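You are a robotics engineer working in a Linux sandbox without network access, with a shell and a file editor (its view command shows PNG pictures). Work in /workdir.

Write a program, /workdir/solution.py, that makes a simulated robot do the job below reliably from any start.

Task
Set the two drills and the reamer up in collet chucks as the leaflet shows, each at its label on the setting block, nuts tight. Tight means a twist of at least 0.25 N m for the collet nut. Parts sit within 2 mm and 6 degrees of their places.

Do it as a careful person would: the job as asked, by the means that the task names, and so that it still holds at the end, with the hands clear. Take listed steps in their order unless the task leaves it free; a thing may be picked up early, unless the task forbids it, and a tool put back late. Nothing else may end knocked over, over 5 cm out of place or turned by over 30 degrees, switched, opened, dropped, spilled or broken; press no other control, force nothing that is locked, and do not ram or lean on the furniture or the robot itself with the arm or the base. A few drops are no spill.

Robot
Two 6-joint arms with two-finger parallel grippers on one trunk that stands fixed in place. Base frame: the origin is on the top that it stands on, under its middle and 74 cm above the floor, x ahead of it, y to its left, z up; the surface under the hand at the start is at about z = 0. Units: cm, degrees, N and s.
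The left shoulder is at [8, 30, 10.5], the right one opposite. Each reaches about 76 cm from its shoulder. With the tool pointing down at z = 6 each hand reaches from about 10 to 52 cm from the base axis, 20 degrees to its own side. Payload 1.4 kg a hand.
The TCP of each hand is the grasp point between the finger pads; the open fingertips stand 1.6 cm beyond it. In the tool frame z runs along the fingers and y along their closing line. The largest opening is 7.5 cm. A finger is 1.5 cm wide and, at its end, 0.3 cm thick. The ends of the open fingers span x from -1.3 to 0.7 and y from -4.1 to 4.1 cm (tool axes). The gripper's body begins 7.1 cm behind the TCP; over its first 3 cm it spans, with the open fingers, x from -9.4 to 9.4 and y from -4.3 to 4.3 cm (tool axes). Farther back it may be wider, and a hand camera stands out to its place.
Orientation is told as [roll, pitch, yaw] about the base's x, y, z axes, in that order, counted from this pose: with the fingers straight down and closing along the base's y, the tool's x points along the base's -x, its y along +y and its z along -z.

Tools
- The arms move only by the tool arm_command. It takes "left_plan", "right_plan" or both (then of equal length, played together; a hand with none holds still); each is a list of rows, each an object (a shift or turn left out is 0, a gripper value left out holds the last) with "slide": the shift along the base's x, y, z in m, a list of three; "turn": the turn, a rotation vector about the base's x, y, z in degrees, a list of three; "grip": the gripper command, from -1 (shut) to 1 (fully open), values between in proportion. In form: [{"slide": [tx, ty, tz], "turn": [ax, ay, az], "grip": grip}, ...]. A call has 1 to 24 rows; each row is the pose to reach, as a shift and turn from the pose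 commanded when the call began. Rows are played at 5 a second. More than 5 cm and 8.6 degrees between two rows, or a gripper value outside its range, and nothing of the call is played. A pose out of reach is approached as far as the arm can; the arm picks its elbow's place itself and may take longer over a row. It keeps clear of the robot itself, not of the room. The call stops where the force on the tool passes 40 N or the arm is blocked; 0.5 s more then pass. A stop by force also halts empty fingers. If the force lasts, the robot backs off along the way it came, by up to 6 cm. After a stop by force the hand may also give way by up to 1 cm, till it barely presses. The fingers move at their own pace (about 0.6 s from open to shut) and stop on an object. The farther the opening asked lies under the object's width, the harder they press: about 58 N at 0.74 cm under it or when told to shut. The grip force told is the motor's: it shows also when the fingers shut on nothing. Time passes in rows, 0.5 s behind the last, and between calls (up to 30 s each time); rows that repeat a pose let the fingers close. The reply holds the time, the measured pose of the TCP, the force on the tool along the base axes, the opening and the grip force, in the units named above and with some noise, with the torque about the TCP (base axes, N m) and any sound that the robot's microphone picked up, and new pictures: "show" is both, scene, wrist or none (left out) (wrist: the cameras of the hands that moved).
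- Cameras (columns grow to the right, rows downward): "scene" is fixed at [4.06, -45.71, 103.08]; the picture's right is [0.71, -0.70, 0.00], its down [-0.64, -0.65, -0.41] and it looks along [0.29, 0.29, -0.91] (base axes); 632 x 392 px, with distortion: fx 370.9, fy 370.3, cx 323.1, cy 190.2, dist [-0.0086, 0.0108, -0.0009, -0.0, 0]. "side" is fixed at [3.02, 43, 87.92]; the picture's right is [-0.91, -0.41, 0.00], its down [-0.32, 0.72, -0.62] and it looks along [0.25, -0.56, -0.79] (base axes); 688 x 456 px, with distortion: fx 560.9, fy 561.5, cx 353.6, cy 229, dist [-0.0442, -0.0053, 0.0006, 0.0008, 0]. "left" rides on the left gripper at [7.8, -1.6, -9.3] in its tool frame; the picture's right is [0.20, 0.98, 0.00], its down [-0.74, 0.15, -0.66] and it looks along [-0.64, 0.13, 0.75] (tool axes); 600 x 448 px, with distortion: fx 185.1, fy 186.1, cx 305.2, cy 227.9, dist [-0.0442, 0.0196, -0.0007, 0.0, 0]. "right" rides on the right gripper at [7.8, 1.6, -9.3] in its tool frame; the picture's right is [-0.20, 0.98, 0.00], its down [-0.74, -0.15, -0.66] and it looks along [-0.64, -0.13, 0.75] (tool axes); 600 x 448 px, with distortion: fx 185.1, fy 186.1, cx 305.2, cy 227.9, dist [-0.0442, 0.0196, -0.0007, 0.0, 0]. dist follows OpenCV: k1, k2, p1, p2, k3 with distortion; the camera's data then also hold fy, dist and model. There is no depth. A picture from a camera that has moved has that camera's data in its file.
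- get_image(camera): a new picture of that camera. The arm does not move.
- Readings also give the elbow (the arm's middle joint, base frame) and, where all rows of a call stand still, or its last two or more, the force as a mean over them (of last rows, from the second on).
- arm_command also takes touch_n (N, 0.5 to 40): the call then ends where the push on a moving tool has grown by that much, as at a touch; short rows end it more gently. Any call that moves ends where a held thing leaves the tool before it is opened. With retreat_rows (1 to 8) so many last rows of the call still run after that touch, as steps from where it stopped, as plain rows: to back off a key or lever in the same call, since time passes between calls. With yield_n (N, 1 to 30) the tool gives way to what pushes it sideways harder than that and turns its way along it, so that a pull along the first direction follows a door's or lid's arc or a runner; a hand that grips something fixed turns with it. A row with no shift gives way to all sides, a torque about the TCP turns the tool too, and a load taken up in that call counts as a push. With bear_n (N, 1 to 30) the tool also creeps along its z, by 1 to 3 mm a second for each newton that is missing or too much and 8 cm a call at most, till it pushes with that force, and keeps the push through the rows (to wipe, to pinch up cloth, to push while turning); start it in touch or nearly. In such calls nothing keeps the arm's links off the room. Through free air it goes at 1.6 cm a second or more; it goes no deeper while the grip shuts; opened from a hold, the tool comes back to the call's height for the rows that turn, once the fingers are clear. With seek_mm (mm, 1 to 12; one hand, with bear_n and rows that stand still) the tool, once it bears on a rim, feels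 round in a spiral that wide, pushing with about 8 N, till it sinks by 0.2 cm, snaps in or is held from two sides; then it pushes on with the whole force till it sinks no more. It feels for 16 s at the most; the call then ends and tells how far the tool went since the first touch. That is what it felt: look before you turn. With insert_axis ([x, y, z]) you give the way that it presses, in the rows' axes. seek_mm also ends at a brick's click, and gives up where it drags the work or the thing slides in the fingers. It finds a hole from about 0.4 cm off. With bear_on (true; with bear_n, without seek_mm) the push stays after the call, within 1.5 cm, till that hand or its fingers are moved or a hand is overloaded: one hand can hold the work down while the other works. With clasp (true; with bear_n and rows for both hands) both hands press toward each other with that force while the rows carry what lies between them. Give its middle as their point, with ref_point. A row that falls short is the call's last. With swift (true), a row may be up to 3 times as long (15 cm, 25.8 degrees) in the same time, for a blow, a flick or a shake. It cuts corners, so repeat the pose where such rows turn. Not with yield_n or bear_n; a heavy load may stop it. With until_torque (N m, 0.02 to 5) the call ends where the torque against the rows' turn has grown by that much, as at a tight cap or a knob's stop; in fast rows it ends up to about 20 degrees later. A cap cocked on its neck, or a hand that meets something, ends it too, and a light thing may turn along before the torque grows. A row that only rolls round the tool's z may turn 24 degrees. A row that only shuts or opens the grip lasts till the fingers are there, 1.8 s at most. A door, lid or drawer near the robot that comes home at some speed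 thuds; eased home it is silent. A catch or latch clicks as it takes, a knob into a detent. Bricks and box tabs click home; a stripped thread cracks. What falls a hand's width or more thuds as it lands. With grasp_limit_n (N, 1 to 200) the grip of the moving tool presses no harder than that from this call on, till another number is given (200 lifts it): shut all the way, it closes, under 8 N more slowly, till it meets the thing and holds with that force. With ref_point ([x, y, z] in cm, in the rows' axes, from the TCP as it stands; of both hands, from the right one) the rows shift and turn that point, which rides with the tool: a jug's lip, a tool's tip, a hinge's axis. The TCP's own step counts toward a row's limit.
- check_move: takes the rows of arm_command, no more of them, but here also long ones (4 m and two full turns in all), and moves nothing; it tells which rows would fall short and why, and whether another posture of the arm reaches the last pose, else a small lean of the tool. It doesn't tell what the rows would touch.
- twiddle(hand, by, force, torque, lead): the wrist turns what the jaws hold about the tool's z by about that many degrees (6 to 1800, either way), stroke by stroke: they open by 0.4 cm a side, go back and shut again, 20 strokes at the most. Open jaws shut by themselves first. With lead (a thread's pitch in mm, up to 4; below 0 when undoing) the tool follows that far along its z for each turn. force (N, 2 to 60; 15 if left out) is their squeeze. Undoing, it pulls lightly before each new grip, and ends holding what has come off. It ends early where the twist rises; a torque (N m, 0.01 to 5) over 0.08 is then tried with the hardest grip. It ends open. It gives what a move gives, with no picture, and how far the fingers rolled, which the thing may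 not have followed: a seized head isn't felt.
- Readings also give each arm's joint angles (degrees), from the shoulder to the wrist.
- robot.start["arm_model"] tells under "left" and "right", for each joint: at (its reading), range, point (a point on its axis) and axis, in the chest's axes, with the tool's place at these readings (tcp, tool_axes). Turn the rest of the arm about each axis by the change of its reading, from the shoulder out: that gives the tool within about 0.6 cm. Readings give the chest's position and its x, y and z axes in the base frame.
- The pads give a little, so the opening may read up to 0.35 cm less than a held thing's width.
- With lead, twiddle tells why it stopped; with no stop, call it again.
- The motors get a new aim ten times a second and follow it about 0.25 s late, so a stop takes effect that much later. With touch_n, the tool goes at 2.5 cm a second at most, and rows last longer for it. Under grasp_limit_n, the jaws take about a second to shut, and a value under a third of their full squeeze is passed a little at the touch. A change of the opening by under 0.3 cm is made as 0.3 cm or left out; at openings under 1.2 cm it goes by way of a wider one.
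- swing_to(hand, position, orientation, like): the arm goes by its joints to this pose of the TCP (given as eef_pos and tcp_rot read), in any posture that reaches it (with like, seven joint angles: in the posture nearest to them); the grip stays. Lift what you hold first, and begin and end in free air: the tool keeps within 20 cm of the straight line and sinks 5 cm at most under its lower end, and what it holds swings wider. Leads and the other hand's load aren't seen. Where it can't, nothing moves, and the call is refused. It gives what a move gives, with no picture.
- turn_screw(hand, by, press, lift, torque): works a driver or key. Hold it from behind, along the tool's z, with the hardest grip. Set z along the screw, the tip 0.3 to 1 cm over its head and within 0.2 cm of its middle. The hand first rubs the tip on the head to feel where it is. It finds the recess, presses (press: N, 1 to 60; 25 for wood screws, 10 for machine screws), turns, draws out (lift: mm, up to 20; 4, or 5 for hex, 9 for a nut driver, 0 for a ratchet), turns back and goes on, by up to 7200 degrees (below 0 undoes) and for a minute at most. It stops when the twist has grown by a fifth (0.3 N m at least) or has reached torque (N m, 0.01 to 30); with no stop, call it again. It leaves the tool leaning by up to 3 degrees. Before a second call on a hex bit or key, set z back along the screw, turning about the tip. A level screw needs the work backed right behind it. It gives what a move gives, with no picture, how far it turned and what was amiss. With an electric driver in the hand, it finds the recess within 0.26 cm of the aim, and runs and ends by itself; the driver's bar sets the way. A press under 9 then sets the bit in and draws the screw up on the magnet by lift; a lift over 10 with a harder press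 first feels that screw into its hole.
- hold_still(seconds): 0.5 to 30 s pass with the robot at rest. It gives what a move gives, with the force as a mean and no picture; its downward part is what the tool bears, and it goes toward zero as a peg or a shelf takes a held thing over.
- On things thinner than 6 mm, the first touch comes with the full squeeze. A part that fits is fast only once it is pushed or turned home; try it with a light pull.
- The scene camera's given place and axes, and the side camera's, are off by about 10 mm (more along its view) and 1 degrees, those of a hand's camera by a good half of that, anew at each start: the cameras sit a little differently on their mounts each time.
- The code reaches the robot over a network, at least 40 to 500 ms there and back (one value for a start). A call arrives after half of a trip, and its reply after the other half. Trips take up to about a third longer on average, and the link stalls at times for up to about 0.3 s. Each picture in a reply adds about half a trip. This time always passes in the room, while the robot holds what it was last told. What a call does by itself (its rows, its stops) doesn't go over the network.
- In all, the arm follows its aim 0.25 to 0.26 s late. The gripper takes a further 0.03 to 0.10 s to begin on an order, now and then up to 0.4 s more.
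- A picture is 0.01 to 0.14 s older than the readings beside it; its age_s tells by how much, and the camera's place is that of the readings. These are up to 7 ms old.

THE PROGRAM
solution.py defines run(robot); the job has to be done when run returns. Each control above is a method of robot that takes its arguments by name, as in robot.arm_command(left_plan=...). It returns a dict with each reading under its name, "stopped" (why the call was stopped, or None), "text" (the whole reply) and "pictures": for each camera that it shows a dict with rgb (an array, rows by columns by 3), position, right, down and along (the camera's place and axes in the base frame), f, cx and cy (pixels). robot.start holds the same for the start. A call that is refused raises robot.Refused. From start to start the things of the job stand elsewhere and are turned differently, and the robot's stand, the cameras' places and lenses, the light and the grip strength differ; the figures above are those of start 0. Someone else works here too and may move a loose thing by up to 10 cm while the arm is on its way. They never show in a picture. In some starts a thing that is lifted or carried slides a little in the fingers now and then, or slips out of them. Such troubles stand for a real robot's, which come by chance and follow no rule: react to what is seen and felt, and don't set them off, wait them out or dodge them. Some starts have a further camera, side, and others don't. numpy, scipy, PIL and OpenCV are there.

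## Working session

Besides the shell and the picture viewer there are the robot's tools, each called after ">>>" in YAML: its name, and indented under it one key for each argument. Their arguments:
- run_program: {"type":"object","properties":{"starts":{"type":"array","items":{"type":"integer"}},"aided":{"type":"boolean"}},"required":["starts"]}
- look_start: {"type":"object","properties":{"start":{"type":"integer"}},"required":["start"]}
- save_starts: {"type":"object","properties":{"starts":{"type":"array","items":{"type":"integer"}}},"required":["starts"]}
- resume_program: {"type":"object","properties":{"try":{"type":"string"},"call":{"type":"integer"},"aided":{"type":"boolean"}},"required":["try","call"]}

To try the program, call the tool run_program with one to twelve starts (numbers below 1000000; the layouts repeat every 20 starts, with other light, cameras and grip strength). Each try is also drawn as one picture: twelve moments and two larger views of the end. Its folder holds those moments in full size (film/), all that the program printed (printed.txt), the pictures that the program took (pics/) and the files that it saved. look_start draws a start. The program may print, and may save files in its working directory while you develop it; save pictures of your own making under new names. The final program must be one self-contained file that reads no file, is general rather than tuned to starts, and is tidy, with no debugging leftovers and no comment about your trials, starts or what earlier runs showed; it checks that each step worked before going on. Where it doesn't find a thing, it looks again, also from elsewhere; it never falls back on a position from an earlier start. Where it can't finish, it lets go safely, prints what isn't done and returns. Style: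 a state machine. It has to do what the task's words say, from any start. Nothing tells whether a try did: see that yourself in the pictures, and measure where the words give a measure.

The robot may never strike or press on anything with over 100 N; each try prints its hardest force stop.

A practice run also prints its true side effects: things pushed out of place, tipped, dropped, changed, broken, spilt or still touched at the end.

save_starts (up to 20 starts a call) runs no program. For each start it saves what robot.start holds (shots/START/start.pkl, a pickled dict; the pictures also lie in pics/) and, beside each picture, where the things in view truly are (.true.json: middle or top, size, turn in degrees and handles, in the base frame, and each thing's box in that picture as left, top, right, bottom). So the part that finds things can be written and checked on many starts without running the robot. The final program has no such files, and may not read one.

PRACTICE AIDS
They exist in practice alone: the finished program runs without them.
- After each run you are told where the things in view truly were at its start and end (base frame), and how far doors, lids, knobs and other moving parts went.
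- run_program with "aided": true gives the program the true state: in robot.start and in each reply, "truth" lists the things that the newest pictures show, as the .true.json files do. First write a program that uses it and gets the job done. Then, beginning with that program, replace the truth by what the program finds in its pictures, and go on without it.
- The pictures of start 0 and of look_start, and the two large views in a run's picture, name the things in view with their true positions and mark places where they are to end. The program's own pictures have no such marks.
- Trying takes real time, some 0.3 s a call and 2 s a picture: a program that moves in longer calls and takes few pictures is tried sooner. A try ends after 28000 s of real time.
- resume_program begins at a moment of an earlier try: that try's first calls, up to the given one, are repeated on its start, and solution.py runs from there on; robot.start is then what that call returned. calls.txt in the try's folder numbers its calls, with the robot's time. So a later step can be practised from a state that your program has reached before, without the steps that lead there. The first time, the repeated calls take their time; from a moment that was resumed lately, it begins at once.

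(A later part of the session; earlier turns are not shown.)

```bash
cd /workdir && cat src/45_search.py src/50_cell.py
```

```text
# ---------------------------------------------------------------- searching pictures for things

@dataclass
class Rest:
    """A way of lying on the bench, and a spot on the thing that gives it away."""
    pose: Pose
    yaws: range
    anchor: np.ndarray
    tint: int
    spot: float
    most: int


ON_SIDE = about(X, 90)
RESTS = {BLOCK: [Rest(Pose(), range(0, 360, 4), vec(-3.02, -3.94, BLOCK_TOP), BLUE, 0.35, 30)],
         CHUCK_STAND: [Rest(Pose(), range(0, 180, 9), vec(0, 0, 4.6), LIGHT, 2.8, 500)],
         TOOL_STAND: [Rest(Pose(), range(0, 360, 12), vec(0, 0, 2.5), LIGHT, 4.0, 400)],
         LEAFLET: [Rest(Pose(), range(-150, -20, 6), vec(0, -8.2, 3), LIGHT, 1.0, 900)],
         NUT: [Rest(Pose(), range(1), vec(0, 0, 2.4), DARK, 1.4, 1000),
               Rest(Pose(2.03 * Z, ON_SIDE), range(0, 360, 30), vec(0, 0, 1.2), DARK, 0.9, 300),
               Rest(Pose(NUT_HEIGHT * Z, about(X, 180)), range(1), vec(0, 0, 0), DARK, 1.7, 300)],
         CHUCK: [Rest(Pose(0.3 * Z), range(0, 180, 60), vec(0, 0, 5), DARK, 1.9, 500),
                 Rest(Pose(2.3 * Z, ON_SIDE), range(0, 360, 24), vec(0, 0, 4.8), DARK, 1.0, 400),
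                 Rest(Pose(0.85 * Z, about(X, 70)), range(0, 360, 24), vec(0, 0, 4.8), DARK, 1.0, 150),
                 Rest(Pose(9 * Z, about(X, 180)), range(0, 180, 60), vec(0, 0, 4), DARK, 1.7, 200)]}
RESTS.update({collet: [Rest(Pose(0.1 * Z), range(1), vec(0, 0, 3.5), colour, 0.8, 200),
                       Rest(Pose(0.87 * Z, about(X, 81.5)), range(0, 360, 20), vec(0, 0, 3.0), colour, 0.4, 60),
                       Rest(Pose(3.5 * Z, about(X, 180)), range(1), vec(0, 0, 2.9), colour, 1.0, 100)]
              for collet, colour in zip(COLLETS, COLOURS)})
RESTS.update({tool: [Rest(Pose(radius * Z, ON_SIDE), range(0, 180, 6), vec(0, 0, 5), tint, 0.15, 400),
                     Rest(Pose(), range(1), vec(0, 0, 5), tint, 0.15, 400)]
              for tool, radius, tint in zip(TOOLS, TOOL_RADII, (YELLOW, DARK, SOLID))})
BOXES = (BLOCK, CHUCK_STAND, TOOL_STAND)


def at_rest(shape, pose):
    """Whether a shape lies or stands on the bare bench."""
    return abs((pose @ shape.corners)[:, 2].min()) < 0.3 and any(
        abs(pose.axis[2] - rest.pose.axis[2]) < 0.03 for rest in RESTS[shape])


class Sight:
    """A picture prepared for searching: known things and the arms tell nothing, plain boxes are background."""

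    def __init__(self, cell, view, but=()):
        self.view, self.pose = view, view.camera.pose
        eye, ends = self.pose.p, view.ends()
        things = [thing for thing in cell.things if thing not in but]
        boxes = [thing for thing in things if thing.shape in BOXES]
        shares, masked = np.ones(len(ends)), cell.hidden(view.camera, ends, [*but, *boxes])
        for thing in things:
            for solid in thing.shape.solids if thing in boxes else ():
                shares = np.minimum(shares, solid.entry(thing.pose.local(eye), thing.pose.local(ends), 0))
            for solid in thing.shape.marks:
                masked |= solid.hides(thing.pose.local(eye), thing.pose.local(ends), 0.1)
        on_box = view.spread(shares < 1, 3)
        maps = view.tint_maps(on_box)
        told = np.repeat(1 - view.spread(masked, 5)[None], len(maps), 0)
        told[:, [0, -1]] = told[:, :, [0, -1]] = 0
        maps[CLEAR] += on_box * (-maps[DARK] - maps[CLEAR])
        told[[SOLID, SHINY, LIGHT]] *= 1 - on_box
        heights = view.spread((1 - shares) * eye[2], 3)
        told[CLEAR] *= cv2.morphologyEx(heights, cv2.MORPH_GRADIENT, np.ones((3, 3))) < 0.02
        heights = np.broadcast_to(np.minimum(heights / 10, 1), told.shape)
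        self.atlas = (np.stack([maps * told, told, heights], -1) * 127 + 127.5).astype(np.uint8)
        self.atlas = self.atlas.reshape(-1, *self.atlas.shape[2:])

    def shows(self, points):
        return self.view.frames(self.pose.local(points), -40)

    def pixels(self, places, offsets):
        points = self.pose.local(places).astype(np.float32)[:, None] + (offsets @ self.pose.R).astype(np.float32)
        return np.clip(self.view.pixels(points), 0, self.view.size - 1)

    def read(self, places, offsets, tints):
        """Agreement with the tints, and how much is told, at the offsets from each place."""
        uv = self.pixels(places, offsets)
        uv[..., 1] += tints * self.view.size[1]
        values = sample(self.atlas, uv) / np.float32(127) - 1
        sharpness = np.minimum(self.view.focal[0] / np.linalg.norm(places - self.pose.p, axis=1) / 6, 1)
        in_front = np.maximum(places[:, 2:] + offsets[:, 2], 0) > values[..., 2] * 10 - 0.7
        return values[..., :2] * (sharpness[:, None] * in_front)[..., None]


def likeness(sights, shape, R, places):
    """From -1 to 1: how well the colours of a shape, turned by R, fit the pictures at each of the places."""
    tints = shape.skin[:, 6]
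    shine = np.where(tints == SHINY, np.clip(2 * shape.skin[:, 3:6] @ R[2], 0, 1), 1)
    groups = np.c_[tints != CLEAR, tints == CLEAR, tints == RESTS[shape][0].tint] * shine[:, None]
    sums = np.zeros((len(places), 2, 3))
    for sight in sights:
        near = sight.shows(places + R @ shape.centre)
        if near.any():
            ways = (sight.pose.p - places[near]) @ R - shape.centre
            weight = shape.shown[(ways @ SIGHT_LINES.T).argmax(1)]
            values = sight.read(places[near], shape.skin[:, :3] @ R.T, tints) * weight[..., None]
            sums[near] += values.transpose(0, 2, 1) @ groups / (weight @ groups + 0.1)[:, None]
    body, around, telltale = (sums[:, 0] / (sums[:, 1] + 0.25)).T
    return body - 0.4 * np.maximum(body - around, 0) - 0.6 * np.maximum(body - telltale, 0)


def crispness(sight, shape, R, places):
    """How well the outline of a shape, turned by R, lies on a picture's edges at each of some places close together."""
    middle = places.mean(0)[None]
    eye = (sight.pose.p - middle[0]) @ R
    edges = shape.outline(eye)
    edges = edges[~np.any([solid.hides(eye, edges[:, :3], -0.07) for solid in shape.solids], 0)]
    offsets = edges[:, :3] @ R.T
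    along = (sight.pixels(middle, offsets + 0.1 * edges[:, 3:6] @ R.T) - sight.pixels(middle, offsets))[0]
    normals = along[:, ::-1] * (-1.8, 1.8) / (np.linalg.norm(along, axis=1, keepdims=True) + 1e-6)
    uv, image = sight.pixels(places, offsets), sight.view.blurred(1.2)
    step = contrast(sample(image, uv + normals) - sample(image, uv - normals), edges[:, 6:])
    told = sight.read(places, offsets, np.full(len(edges), CLEAR))[..., 1]
    return ((step / (step + 10) - 0.3) * told).sum(1) / (len(edges) + 1)


def agreement(sights, shape, R, places):
    edges = np.mean([crispness(sight, shape, R, places) for sight in sights], 0)
    return 2 * edges + likeness(sights, shape, R, places) / 2


def fluting(cell, view, tool):
    """Evidence that a tool's flutes are at the end where they are believed to be: the shank looks as the middle."""
    pose, camera = tool.pose, view.camera
    across = unit(cross(Z, pose.local(camera.pose.p))) * tool.shape.corners[:, 0].max()
    along, aside = np.meshgrid(np.linspace(0, TOOL_LENGTH, 106), np.linspace(-0.75, 0.75, 7))
    points = pose @ (np.outer(along, Z) + np.outer(aside, across))
    seen = (view.frames(camera.pose.local(points)) & ~cell.hidden(camera, points, [tool])).reshape(7, -1).all(0)
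    ends = np.flatnonzero((seen & seen[::-1])[10:31]) + 10
    if len(ends) < 8 or not seen[47:59].all():
        return 0.0
    strip = np.log(sample(view.image, view.pixels(camera.pose.local(points))).sum(-1) + 30).reshape(7, -1)
    grooves = np.diff(cv2.GaussianBlur(strip, (9, 1), 2), 2, axis=0)
    twists = strip - cv2.GaussianBlur(strip, (21, 1), 5)
    return sum(weight * np.log((np.abs(odd[:, -1 - ends]).mean() + 0.004) / (np.abs(odd[:, ends]).mean() + 0.004))
               for weight, odd in ((1, grooves - grooves[:, 47:59].mean(1, keepdims=True)), (0.5, twists)))


def patches(sights, places, radius, tint):
    """From -1 to 1: how well a level ring at each of the places shows one tint."""
    sums = np.zeros((len(places), 2))
    for sight in sights:
        near = sight.shows(places)
        if near.any():
            sums[near] += sight.read(places[near], ring(radius, 0, 8)[:, :3], np.full(8, tint)).mean(1)
    return sums[:, 0] / (sums[:, 1] + 0.25)


def polish(sights, shape, pose, turn):
    """Climb to the best place and heading nearby."""
    for scale in (0.6, 0.3, 0.15):
        shifts, best = grid((-1, 1), (-1, 1), 1) * scale, (-2, pose)
        for degrees in (0, -turn * scale, turn * scale) if turn else (0,):
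            turned = pose.turned(about(Z, degrees), pose @ shape.centre)
            scores = likeness(sights, shape, turned.R, turned.p + shifts)
            if scores.max() > best[0]:
                best = scores.max(), turned.shifted(shifts[scores.argmax()])
        score, pose = best
    return score, pose


def search(sights, shape, places, count=1):
    """The likeliest poses of a shape resting at any of the places on the bench, with their scores."""
    found = []
    for rest in RESTS[shape]:
        anchors = places + Z * (rest.pose @ rest.anchor)[2]
        scores = patches(sights, anchors, rest.spot, rest.tint)
        anchors, scores = anchors[scores > -0.5], scores[scores > -0.5]
        if not len(anchors):
            continue
        if shape.reach < 8:
            scores -= np.maximum(patches(sights, anchors, 4.5, rest.tint) + 0.3, 0)
        anchors = anchors[np.argsort(-scores)[:rest.most]]
        turns = [about(Z, yaw) @ rest.pose.R for yaw in rest.yaws]
        scores = np.array([likeness(sights, shape, R, anchors - R @ rest.anchor) for R in turns])
        best, scores = scores.argmax(0), scores.max(0)
        for _ in range(2 * count + 2):
            i = scores.argmax()
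            if scores[i] < 0.05:
                break
            pose = Pose(anchors[i] - turns[best[i]] @ rest.anchor, turns[best[i]])
            found.append(polish(sights, shape, pose, rest.yaws.step if len(turns) > 1 else 0))
            scores[np.linalg.norm(anchors - anchors[i], axis=1) < 0.3 * shape.reach + 0.8] = -1
    chosen = []
    for score, pose in sorted(found, key=lambda item: -item[0]):
        if all(norm((pose @ shape.centre - other @ shape.centre)[:2]) > 3.9 for _, other in chosen):
            chosen.append((score, pose))
    return chosen[:count]


# ---------------------------------------------------------------- the robot in its cell

class Setback(Exception):
    """A step did not go as it should."""


def camera_pose(picture):
    axes = np.array([picture['right'], picture['down'], picture['along']], float).T
    left, _, right = np.linalg.svd(axes)
    return Pose(picture['position'], left @ right)


def link_balls(tool, places):
    """Centres of balls that cover an arm's links, from the shoulder to the gripper's body."""
    stops = [*places[1:5], tool @ vec(-4.4, 0, -11)]
    return np.vstack([np.linspace(a, b, n, endpoint=False) for a, b, n in zip(stops, stops[1:], (7, 7, 2, 2))])


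def near_rays(eye, points, centres, radius):
    """Which lines of sight pass within a radius of any of the centres."""
    sights, centres = points - eye, np.atleast_2d(centres) - eye
    lengths = (sights ** 2).sum(1)[:, None]
    dots = sights @ centres.T
    share = np.clip(dots / lengths, 0, 1)
    return ((centres ** 2).sum(1) - 2 * share * dots + share ** 2 * lengths < radius ** 2).any(1)


class Arm:
    """One arm: its readings, where its hand truly is, and its commands in true poses."""
    LINK_RADIUS = 4.6

    def __init__(self, cell, name):
        self.cell, self.name, self.side = cell, name, SIDES[name]
        self.linkage = Linkage(cell.kalman, self.side)
        self.hand = Thing(cell.kalman, 'hand', HandShape(self.side), Pose(), np.zeros(6), self.linkage)
        self.read(cell.robot.start)
        mount = self.reading.inverse @ camera_pose(cell.robot.start['pictures'][name])
        self.camera = Camera(cell.kalman, name, mount, spread_of((0.45, 0.45, 0.6), 0.45), self.linkage)
        self.aim, self.held = self.reading, None

    @property
    def pose(self):
        return self.linkage.pose

    @property
    def width(self):
        return self.hand.shape.width

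    @property
    def balls(self):
        return link_balls(self.pose, self.linkage.places)

    def read(self, reply):
        roll, pitch, yaw = reply[self.name + '_tcp_rot']
        self.reading = Pose(reply[self.name + '_eef_pos'], about(Z, yaw) @ about(Y, pitch) @ about(X, roll) @ DOWN)
        self.hand.shape.width = reply[self.name + '_width']
        self.force = np.array(reply.get(self.name + '_mean force', reply[self.name + '_contact_force']), float)
        self.torque = np.array(reply[self.name + '_wrist_torque'], float)
        q = joints_for(self.side, self.reading)
        self.linkage.move_to(np.delete(reply[self.name + '_joint angles'], 2) if q is None else q)

    def play(self, postures, opening=None, gain=1.0, show='none', **options):
        """Run through joint postures, one a row, making up for this share of the arm's present lag."""
        aims = [chain(self.side, q)[0] for q in postures]
        while aims:
            base, rows = self.aim.toward(self.reading, gain), []
            count = int(max(np.divide(base.gap(aims[0]), (4.5, 8)))) + 1
            aims = [base.toward(aims[0], (i + 1) / count) for i in range(count)] + aims[1:]
            while aims and len(rows) < 24:
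                self.aim = aims.pop(0)
                rows.append({'slide': ((self.aim.p - base.p) / 100).tolist(),
                             'turn': (rotation_vector(self.aim.R @ base.R.T) / DEG).tolist()})
                if opening is not None:
                    rows[-1]['grip'] = float(np.clip(opening / 3.75 - 1, -1, 1))
            reply = self.cell.take(self.cell.robot.arm_command(
                **{self.name + '_plan': rows}, show='none' if aims else show, **options))
            if reply['stopped']:
                self.aim, aims = self.reading, []
        if self.held and not self.held.hold.fits(self.width):
            raise Setback(f'the {self.held.name} has slipped out of the fingers')
        return reply

    def postures(self, poses):
        postures = [self.linkage.joints_for(pose) for pose in poses]
        if min(map(slack, postures)) < min(slack(self.linkage.q), 0) - 1:
            raise Setback(f'the {self.name} arm cannot reach along its way')
        return postures

    def glide(self, goal, step=2.5, rests=2, **options):
        """Go straight to a pose."""
        distance, degrees = self.pose.gap(goal)
        count = int(max(distance / step, degrees / 6)) + 1
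        poses = [self.pose.toward(goal, (i + 1) / count) for i in range(count)]
        return self.play(self.postures(poses + [goal] * rests), **options)

    def grip(self, opening, **options):
        return self.play([self.linkage.q] * 3, opening, **options)


class Cell:
    """The robot, the things around it, and all that is known about where they are."""

    def __init__(self, robot):
        self.robot, self.kalman, self.things = robot, Filter(), []
        self.arms = [Arm(self, name) for name in SIDES]
        self.left, self.right = self.arms
        self.cameras = {arm.name: arm.camera for arm in self.arms}
        for name, picture in robot.start['pictures'].items():
            if name not in self.cameras:
                self.cameras[name] = Camera(self.kalman, name, camera_pose(picture), spread_of((0.9, 0.9, 1.3), 0.7))
        self.add('stand', ROBOT_STAND, Pose(), np.zeros(6))
        self.views = {}
        self.take(robot.start)

    def take(self, reply):
        for arm in self.arms:
            if arm.name + '_eef_pos' in reply:
                arm.read(reply)
        self.views = {name: View(self.cameras[name], picture, self.posture)
                      for name, picture in (reply.get('pictures') or {}).items()}
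        return reply

    def picture(self, name):
        if name not in self.views:
            self.take(self.robot.get_image(camera=name))
        return self.views[name]

    @property
    def posture(self):
        return [(arm.linkage.q, arm.linkage.errors[18:].copy(), arm.width) for arm in self.arms]

    def recall(self, views):
        """Go through earlier pictures, each with the arms as they stood for it."""
        now = self.posture
        for view in [*views, None]:
            for arm, (q, play, width) in zip(self.arms, view.posture if view else now):
                arm.linkage.move_to(q, play)
                arm.hand.shape.width = width
            if view:
                yield view

    def add(self, name, shape, pose, deviations):
        self.things.append(Thing(self.kalman, name, shape, pose, deviations))
        return self.things[-1]

    def hidden(self, camera, points, but=()):
        """Which points of the base frame the camera cannot see for hands, arms and things."""
        eye, hidden = camera.pose.p, np.zeros(len(points), bool)
        for arm in self.arms:
            own = camera is arm.camera
            if not own:
                hidden |= near_rays(eye, points, [*arm.balls, arm.camera.pose.p], Arm.LINK_RADIUS + 1)
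            near = near_rays(eye, points, arm.pose @ vec(-4, 0, -8), 15)
            if arm.hand not in but and near.any():
                hidden[near] |= arm.hand.shape.hides(arm.pose.local(eye), arm.pose.local(points[near]),
                                                     0.12 if own else 1.5)
        return hidden | self.behind_things(eye, points, but)

    def behind_things(self, eye, points, but=()):
        hidden = np.zeros(len(points), bool)
        for thing in self.things:
            if thing not in but:
                pose = thing.pose
                near = near_rays(eye, points, pose @ thing.shape.centre, thing.shape.reach)
                for solid in thing.shape.solids if near.any() else ():
                    hidden[near] |= solid.hides(pose.local(eye), pose.local(points[near]), -0.03)
        return hidden

    def align(self, view, thing):
        """Lay a thing's outline over a picture. Gives the fit and the means to accept it."""
        camera = view.camera
        jacobian = np.linalg.solve(thing.pose.twists(), thing.jacobian() - camera.jacobian())
        spread = self.kalman.spread(jacobian)

        def hidden(pose, points):
            covered = self.hidden(camera, camera.pose @ pose @ points, [thing])
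            for solid in thing.shape.solids:
                covered |= solid.hides(pose.local(np.zeros(3)), points, -0.07)
            return covered

        fit = Aligner(view, thing.shape, camera.pose.inverse @ thing.pose, spread, hidden).run()
        return fit, lambda: self.kalman.absorb(jacobian, spread, fit)

    def measure(self, view, thing, least=0.5):
        """Improve the belief by a thing's look in a picture; None if it is not seen there."""
        fit, accept = self.align(view, thing)
        if fit is None or fit.support < least or fit.length < 25:
            return None
        accept()
        return fit

    def track(self, view, thing, leeway, least, spins=(0,)):
        """Measure a thing that may have moved by about the leeway and turned by one of the spins."""
        steady = thing.placement, self.kalman.covariance.copy()
        options = [(max(merit(self.align(view, thing)[0]) + 0.08, least), *steady)]
        self.kalman.loosen(thing.slot, leeway)
        for spin in spins:
            thing.placement = steady[0] @ Pose(R=about(Z, spin))
            options.append((merit(self.align(view, thing)[0]), thing.placement, self.kalman.covariance))
        _, thing.placement, self.kalman.covariance = max(options, key=lambda option: option[0])
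        return self.measure(view, thing, least)
```

```bash
cd /workdir && cat src/60_paths.py src/70_chart.py
```

```text
# ---------------------------------------------------------------- moving without touching

def facing_out(side, heading, radius, height, tilt=0.0, roll=0.0):
    """A tool pose at a bearing and distance from an arm's foot, leaning outward by so much."""
    R = about(Z, heading)
    return Pose(foot(side) + R @ vec(radius, 0, height), R @ about(Y, -tilt) @ about(Z, roll) @ DOWN)


def backed(tool, distance):
    return tool.shifted(-tool.axis * distance)


class Room:
    """What one arm has to keep clear of, as a cloud of points."""

    def __init__(self, arm, but=(), alone=False):
        self.arm, self.load = arm, arm.held
        other, = (each for each in arm.cell.arms if each is not arm)
        clouds = [thing.pose @ thing.shape.cloud for thing in arm.cell.things
                  if thing not in but and thing is not arm.held]
        balls = np.vstack([other.balls, other.pose @ other.hand.shape.BALLS])[:0 if alone else None]
        self.points = np.vstack([balls, *clouds])
        self.radii = np.where(np.arange(len(self.points)) < len(balls), Arm.LINK_RADIUS + 2, 0)
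        self.tree = cKDTree(self.points)

    def hand_gap(self, tool, width):
        """Least distance from the gripper to anything; the fingertips may come closer to the bench."""
        shape = self.arm.hand.shape
        near = self.tree.query_ball_point(tool @ vec(-1, 0, -8), 17)
        gaps = shape.gaps(tool.local(self.points[near]), width) - self.radii[near]
        tips, rest = (tool.p[2] + (corners @ tool.R[2]).min() for corners in shape.extremes(width))
        return min(gaps.min(initial=5), 3 * tips, rest)

    def load_gap(self, shape, pose):
        near = self.tree.query_ball_point(pose @ shape.centre, shape.reach + 4)
        points = pose.local(self.points[near])
        gaps = np.min([solid.distance(points) for solid in shape.solids], 0) - self.radii[near]
        return min(gaps.min(initial=5), (shape.corners @ pose.R[2]).min() + pose.p[2])

    def link_gap(self, tool, places):
        balls = link_balls(tool, places)[5:]
        distance, nearest = self.tree.query(balls)
        return min((distance - self.radii[nearest]).min(), balls[:, 2].min()) - Arm.LINK_RADIUS + 1

    def own_gaps(self, q, width):
        """How far the gripper is from its own arm's foot, and from its upper arm."""
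        tool, places, _ = chain(self.arm.side, q)
        corners = tool @ np.vstack(self.arm.hand.shape.extremes(width))
        return off_line(corners, places[0], places[0] + 8 * Z) - 6.2, off_line(corners, *places[1:3]) - 3.3

    def gap(self, q, width):
        tool, places, _ = self.arm.linkage.solve(q)
        load = self.load_gap(self.load.shape, tool @ self.load.placement) if self.load else 5
        return min(self.hand_gap(tool, width), self.link_gap(tool, places), *self.own_gaps(q, width), load)

    def sweep(self, a, b):
        """Postures from one to another, a row apart."""
        poses = [chain(self.arm.side, a + (b - a) * share)[0] for share in np.linspace(0, 1, 7)]
        gaps = np.array([p.gap(q) for p, q in zip(poses, poses[1:])]).max(0) * 6
        count = int(max(gaps[0] / 3.6, gaps[1] / 7.0, np.abs(b - a).max() / 9)) + 1
        return [a + (b - a) * (i + 1) / count for i in range(count)]

    def route(self, goal, width, growth, floor):
        """Postures that lead to a goal, with room and height that grow so fast away from both ends; or None."""
        start, rng = self.arm.linkage.q, np.random.default_rng(1)
        ends = [(chain(self.arm.side, q)[0], self.gap(q, width)) for q in (start, goal)]
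        known, limit = {}, min(slack(start), 0) - 1

        def roomy(q):
            tool = chain(self.arm.side, q)[0]
            grown = [growth * max(tool.gap(end) @ vec(1, 0.15) - 3, 0) - 0.25 for end, _ in ends]
            need = min(2.2, *(gap + more for (_, gap), more in zip(ends, grown)))
            height = min(floor, *(end.p[2] + 2 * more for (end, _), more in zip(ends, grown)))
            return slack(q) > limit and tool.p[2] >= height and self.gap(q, width) >= need

        def free(a, b):
            key = (*a, *b)
            if key not in known:
                rows = np.array([a, *self.sweep(a, b)])
                known[key] = all(map(roomy, rows[1:])) and all(map(roomy, (rows[1:] + rows[:-1]) / 2))
            return known[key]

        def raised(q):
            tool = chain(self.arm.side, q)[0]
            backed = [joints_for(self.arm.side, tool.shifted(way * 4)) for way in (Z, -tool.axis)]
            return [q] + [np.clip(q + vec(0, -lift, 0, 0, 0, 0), JOINT_MIN + 3, None) for lift in (7, 15, 28)] + \
                [each for each in backed if slack(each) > 0] + [vec(q[0], -25, 100, 70, 90, q[5])]

        ways = [[start, a, b, goal] for a in raised(start) for b in raised(goal)]
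        ways.sort(key=lambda way: sum(np.linalg.norm((a - b) * (1, 1.5, 1, 0.5, 0.4, 0.3)) for a, b in zip(way, way[1:])))
        for _ in range(60):
            a, b = (raised(q)[rng.integers(4)] + rng.normal(0, 1, 6) * (10, 8, 10, 10, 15, 25) for q in (start, goal))
            ways.append([start, a, vec(a[0], -25, 100, 70, 90, a[5]), vec(b[0], -25, 100, 70, 90, b[5]), b, goal])
        for way in ways:
            legs = [(a, b) for a, b in zip(way, way[1:]) if np.abs(a - b).max() > 1e-6]
            if all(slack(q) > limit for q in way) and all(free(a, b) for a, b in legs):
                return [q for a, b in legs for q in self.sweep(a, b)] or [goal]
        return None


def travel(arm, goal, opening=None, **options):
    """Take the hand through free air to a pose."""
    q = arm.linkage.joints_for(goal)
    demands = ((0.2, 0), (0.05, 0)) if arm.held else ((0.2, 13.5), (0.2, 0), (0.05, 0))
    routes = (Room(arm).route(q, max(arm.width, opening or 0), *demand) for demand in demands if slack(q) > -1)
    rows = next(filter(None, routes), None)
    if rows is None:
        raise Setback(f'no free way for the {arm.name} arm')
    before = [arm.linkage.q, *rows][-2]
    reply = arm.play([*rows[:-1], before + (q - before) * 0.7, q, q], opening, **options)
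    if reply['stopped']:
        raise Setback(f'the {arm.name} arm was stopped on its way: {reply["stopped"]}')


def retreat(arm, way, least, most, **options):
    """Move the hand straight, as far as the arm can: by the least distance, and on until it could open wide."""
    room, goal = Room(arm, alone=True), arm.pose
    for distance in np.arange(0.5, most + 0.1, 0.5):
        further = arm.pose.shifted(way * distance)
        if slack(arm.linkage.joints_for(further)) < 1 or distance > least and room.hand_gap(goal, 7.5) > 1.2:
            break
        goal = further
    arm.glide(goal, 1.5, **options)


def withdraw(arm, least, **options):
    retreat(arm, -arm.pose.axis, least, 8, **options)


def park(arm):
    goal = facing_out(arm.side, arm.side * 70, 19, 19, 8)
    if arm.pose.gap(goal)[0] > 3:
        travel(arm, goal, 7.5)


# ---------------------------------------------------------------- keeping track of things

class Part(Thing):
    """A chuck, collet, tool or nut."""

    def __init__(self, kalman, kind):
        super().__init__(kalman, kind.name, kind.shape, Pose(), np.zeros(6))
        self.kind = kind
        self.hold = None       # how the fingers have it
        self.station = None    # the label at which it has been set in
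        self.turned = 0.0      # how far a nut has been screwed on
        self.tight = False
        self.flutes = 0.0      # the evidence that a lying tool is believed the right way round

    @property
    def spins(self):
        """The turns about its axis that a picture from afar does not tell apart."""
        return range(0, 180, 26) if self.shape is CHUCK else (0,)


@dataclass
class Seat:
    """Where a part is to be set down: in the block, in a chuck, or for a while on the bench."""
    placement: Pose
    entry: float = 0.5
    spins: tuple = tuple(range(0, 360, 15))
    carrier: Thing = None
    station: int = None
    settled: Pose = None    # on the bench: how the part ends when it is let go

    def pose(self, spin=0, lift=0.0):
        pose = self.carrier.pose @ self.placement if self.carrier else self.placement
        return Pose(pose.p + Z * lift, pose.R @ about(Z, spin))

    @property
    def place(self):
        return self.pose().p

    def misfit(self, part):
        """How far a part is beside the seat, how far above it, and how much it leans."""
        seat, pose = self.pose(), part.pose
        return apart(pose.p, seat.p), (pose.p - seat.p)[2], angle(pose.axis, seat.axis)

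    def holds(self, part):
        aside, above, lean = self.misfit(part)
        return aside < 0.7 and abs(above) < (1.2 if part.shape in TOOLS else 0.4) and lean < 7


class Chart:
    """The block, the stands and the parts, as far as they have been found."""

    def __init__(self, cell):
        self.cell = cell
        self.fixed, self.overview = {}, None
        self.parts = [Part(cell.kalman, kind) for step in STEPS for kind in step]

    @property
    def block(self):
        return self.fixed.get(BLOCK)

    @property
    def loose(self):
        return [part for part in self.parts if part.station is None and part in self.cell.things]

    @property
    def missing(self):
        return [part for part in self.parts if part not in self.cell.things]

    @property
    def slack_nuts(self):
        return [part for part in self.parts if part.kind is NUT_KIND and part.station is not None and not part.tight]

    def stack(self, station):
        """The parts set in at a label, from the chuck upward."""
        return [part for part in self.parts if part.station == station and station is not None]

    def seats(self, kind):
        """The empty seats that are ready for a part of this kind."""
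        seats = []
        for station in range(3):
            stack = self.stack(station)
            if self.block and len(stack) < len(STEPS) and STEPS[len(stack)][station] is kind:
                socket = Pose(((station - 1) * SOCKET_PITCH, 0, BLOCK_TOP - SHANK))
                seats.append(Seat(Pose(Z * kind.seat), kind.entry, carrier=stack[0], station=station) if stack else
                             Seat(socket, kind.entry, (0, 180), self.block, station))
        return sorted(seats, key=lambda seat: seat.place[1])

    def perches(self, kind):
        """Where a chuck can wait in an empty socket, turned so that its flange rests on the rails."""
        rise, spins = BLOCK.RAIL_TOP - BLOCK_TOP, tuple(spin for spin in Seat.spins if spin % 180)
        return [Seat(seat.placement.shifted(Z * rise), seat.entry - rise, spins, self.block)
                for seat in self.seats(kind) if kind is CHUCK_KIND]

    def berths(self, kind):
        """Every place where a part of this kind may stand in something."""
        return self.holes(kind.shape) + self.seats(kind) + self.perches(kind)

    def holes(self, shape):
        """Where a part of this shape may stand in a stand."""
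        stand = self.fixed.get(CHUCK_STAND if shape is CHUCK else TOOL_STAND)
        holes = CHUCK_HOLES if shape is CHUCK else TOOL_HOLES if shape in TOOLS else COLLET_HOLES
        return [Seat(Pose(hole), carrier=stand) for hole in holes] if stand and shape is not NUT else []

    def ground(self, points):
        """The height of whatever stands on the bench at these points."""
        heights = np.zeros(len(points))
        for thing in self.cell.things:
            for solid in thing.shape.solids if thing.shape not in (LEAFLET, WALL) else ():
                heights = np.maximum(heights, Solid(thing.pose @ solid.corners).tops(points * (1, 1, 0)))
        return heights

    def handy(self, places, radius):
        """Which places lie within a radius of the block and on this side of the wall."""
        walls = [thing.pose.local(places)[..., 1] < -1 for thing in self.cell.things if thing.shape is WALL]
        return np.all([apart(places, self.block.centre) < radius, *walls], 0)

    def admit(self, part, pose):
        """Enter a part at a found pose; an upright one stands in a hole or on the bench."""
        shape, upright = part.shape, pose.axis[2] > 0.99
        lean = vec(1, 1, 0) * (2 if shape is CHUCK or shape in TOOLS else 0.2)
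        berth = min((berth for berth in self.berths(part.kind) if apart(berth.place, pose.p) < 1.6),
                    key=lambda berth: norm(berth.place - pose.p), default=None)
        if upright and berth:
            R = berth.carrier.pose.R.T @ pose.R
            part.put(Pose(berth.placement.p, R), doubt(shape, R, (0.12, 0.12, 0.03), lean, 12, Z), berth.carrier)
        elif upright and pose.p[2] < 0.5:
            part.put(Pose(pose.p * (1, 1, 0), pose.R), doubt(shape, pose.R, (0.5, 0.5, 0.03), lean, 12))
        else:
            rise, tilt = (0.15 if shape is CHUCK else 0.06, 2) if at_rest(shape, pose) else (0.4, 8)
            part.put(pose, doubt(shape, pose.R, (0.5, 0.5, rise), (tilt, tilt, 8), 12))
        if part not in self.cell.things:
            self.cell.things.append(part)

    def settle(self, part, seat):
        """Enter a part as standing in a seat; a perched chuck keeps its spin."""
        placement = seat.placement
        if seat.station is None:
            R = seat.carrier.pose.R.T @ part.pose.R
            placement = Pose(placement.p, turning(R[:, 2], Z) @ R)
        part.put(placement, doubt(part.shape, placement.R, (0.08, 0.08, 0.03), 0.5, 2), seat.carrier)
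        part.station = seat.station

    def seated(self, part):
        """Whether a part is found standing in one of its seats, as which it is then entered."""
        for seat in self.seats(part.kind) + self.perches(part.kind):
            if seat.holds(part):
                self.settle(part, seat)
                return True
        return False

    def forget(self, thing):
        if thing in self.cell.things:
            self.cell.things.remove(thing)
        if thing in self.parts:
            thing.put(thing.pose, np.zeros(6))
            thing.station, thing.turned, thing.tight, thing.flutes = None, 0.0, False, 0.0
        else:
            del self.fixed[thing.shape]

    def bearings(self, view):
        """Correct the camera's place by the fingers and by the large things in its picture."""
        for arm in self.cell.arms:
            if view.camera is arm.camera:
                self.cell.measure(view, arm.hand, 0.55)
        for thing in sorted(self.fixed.values(), key=lambda thing: norm(thing.centre - view.camera.pose.p)):
            if thing.shape is not LEAFLET:
                self.cell.measure(view, thing, 0.55)
        view.posture = self.cell.posture
        return view

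    def look(self, arm):
        return self.bearings(self.cell.picture(arm.name))

    def resemblance(self, view, part):
        """How well the colours in a picture agree with a part's believed place; a tool may mirror any colour."""
        score = likeness([Sight(self.cell, view, [part])], part.shape, part.pose.R, part.pose.p[None])[0]
        return max(score, 0) if part.shape in TOOLS else score

    def read_flutes(self, view, part):
        """Turn the belief about a lying tool round if the pictures so far show its flutes at the other end."""
        if part.shape in TOOLS and part.pose.axis[2] < 0.95:
            part.flutes += fluting(self.cell, view, part)
            if part.flutes < 0:
                self.admit(part, part.pose @ Pose(Z * TOOL_LENGTH, about(X, 180)))
                part.flutes *= -1

    def recognise(self, view, part):
        """Whether a close picture shows a loose part at about its place, which it then corrects."""
        leeway = doubt(part.shape, part.pose.R, (0.8, 0.8, 0.05), (2, 2, 6), 8)
        fit = self.cell.track(view, part, leeway, 0.3, part.spins)
        if not fit or fit.support + self.resemblance(view, part) < part.kind.least + 0.1:
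            return False
        self.read_flutes(view, part)
        return True
```

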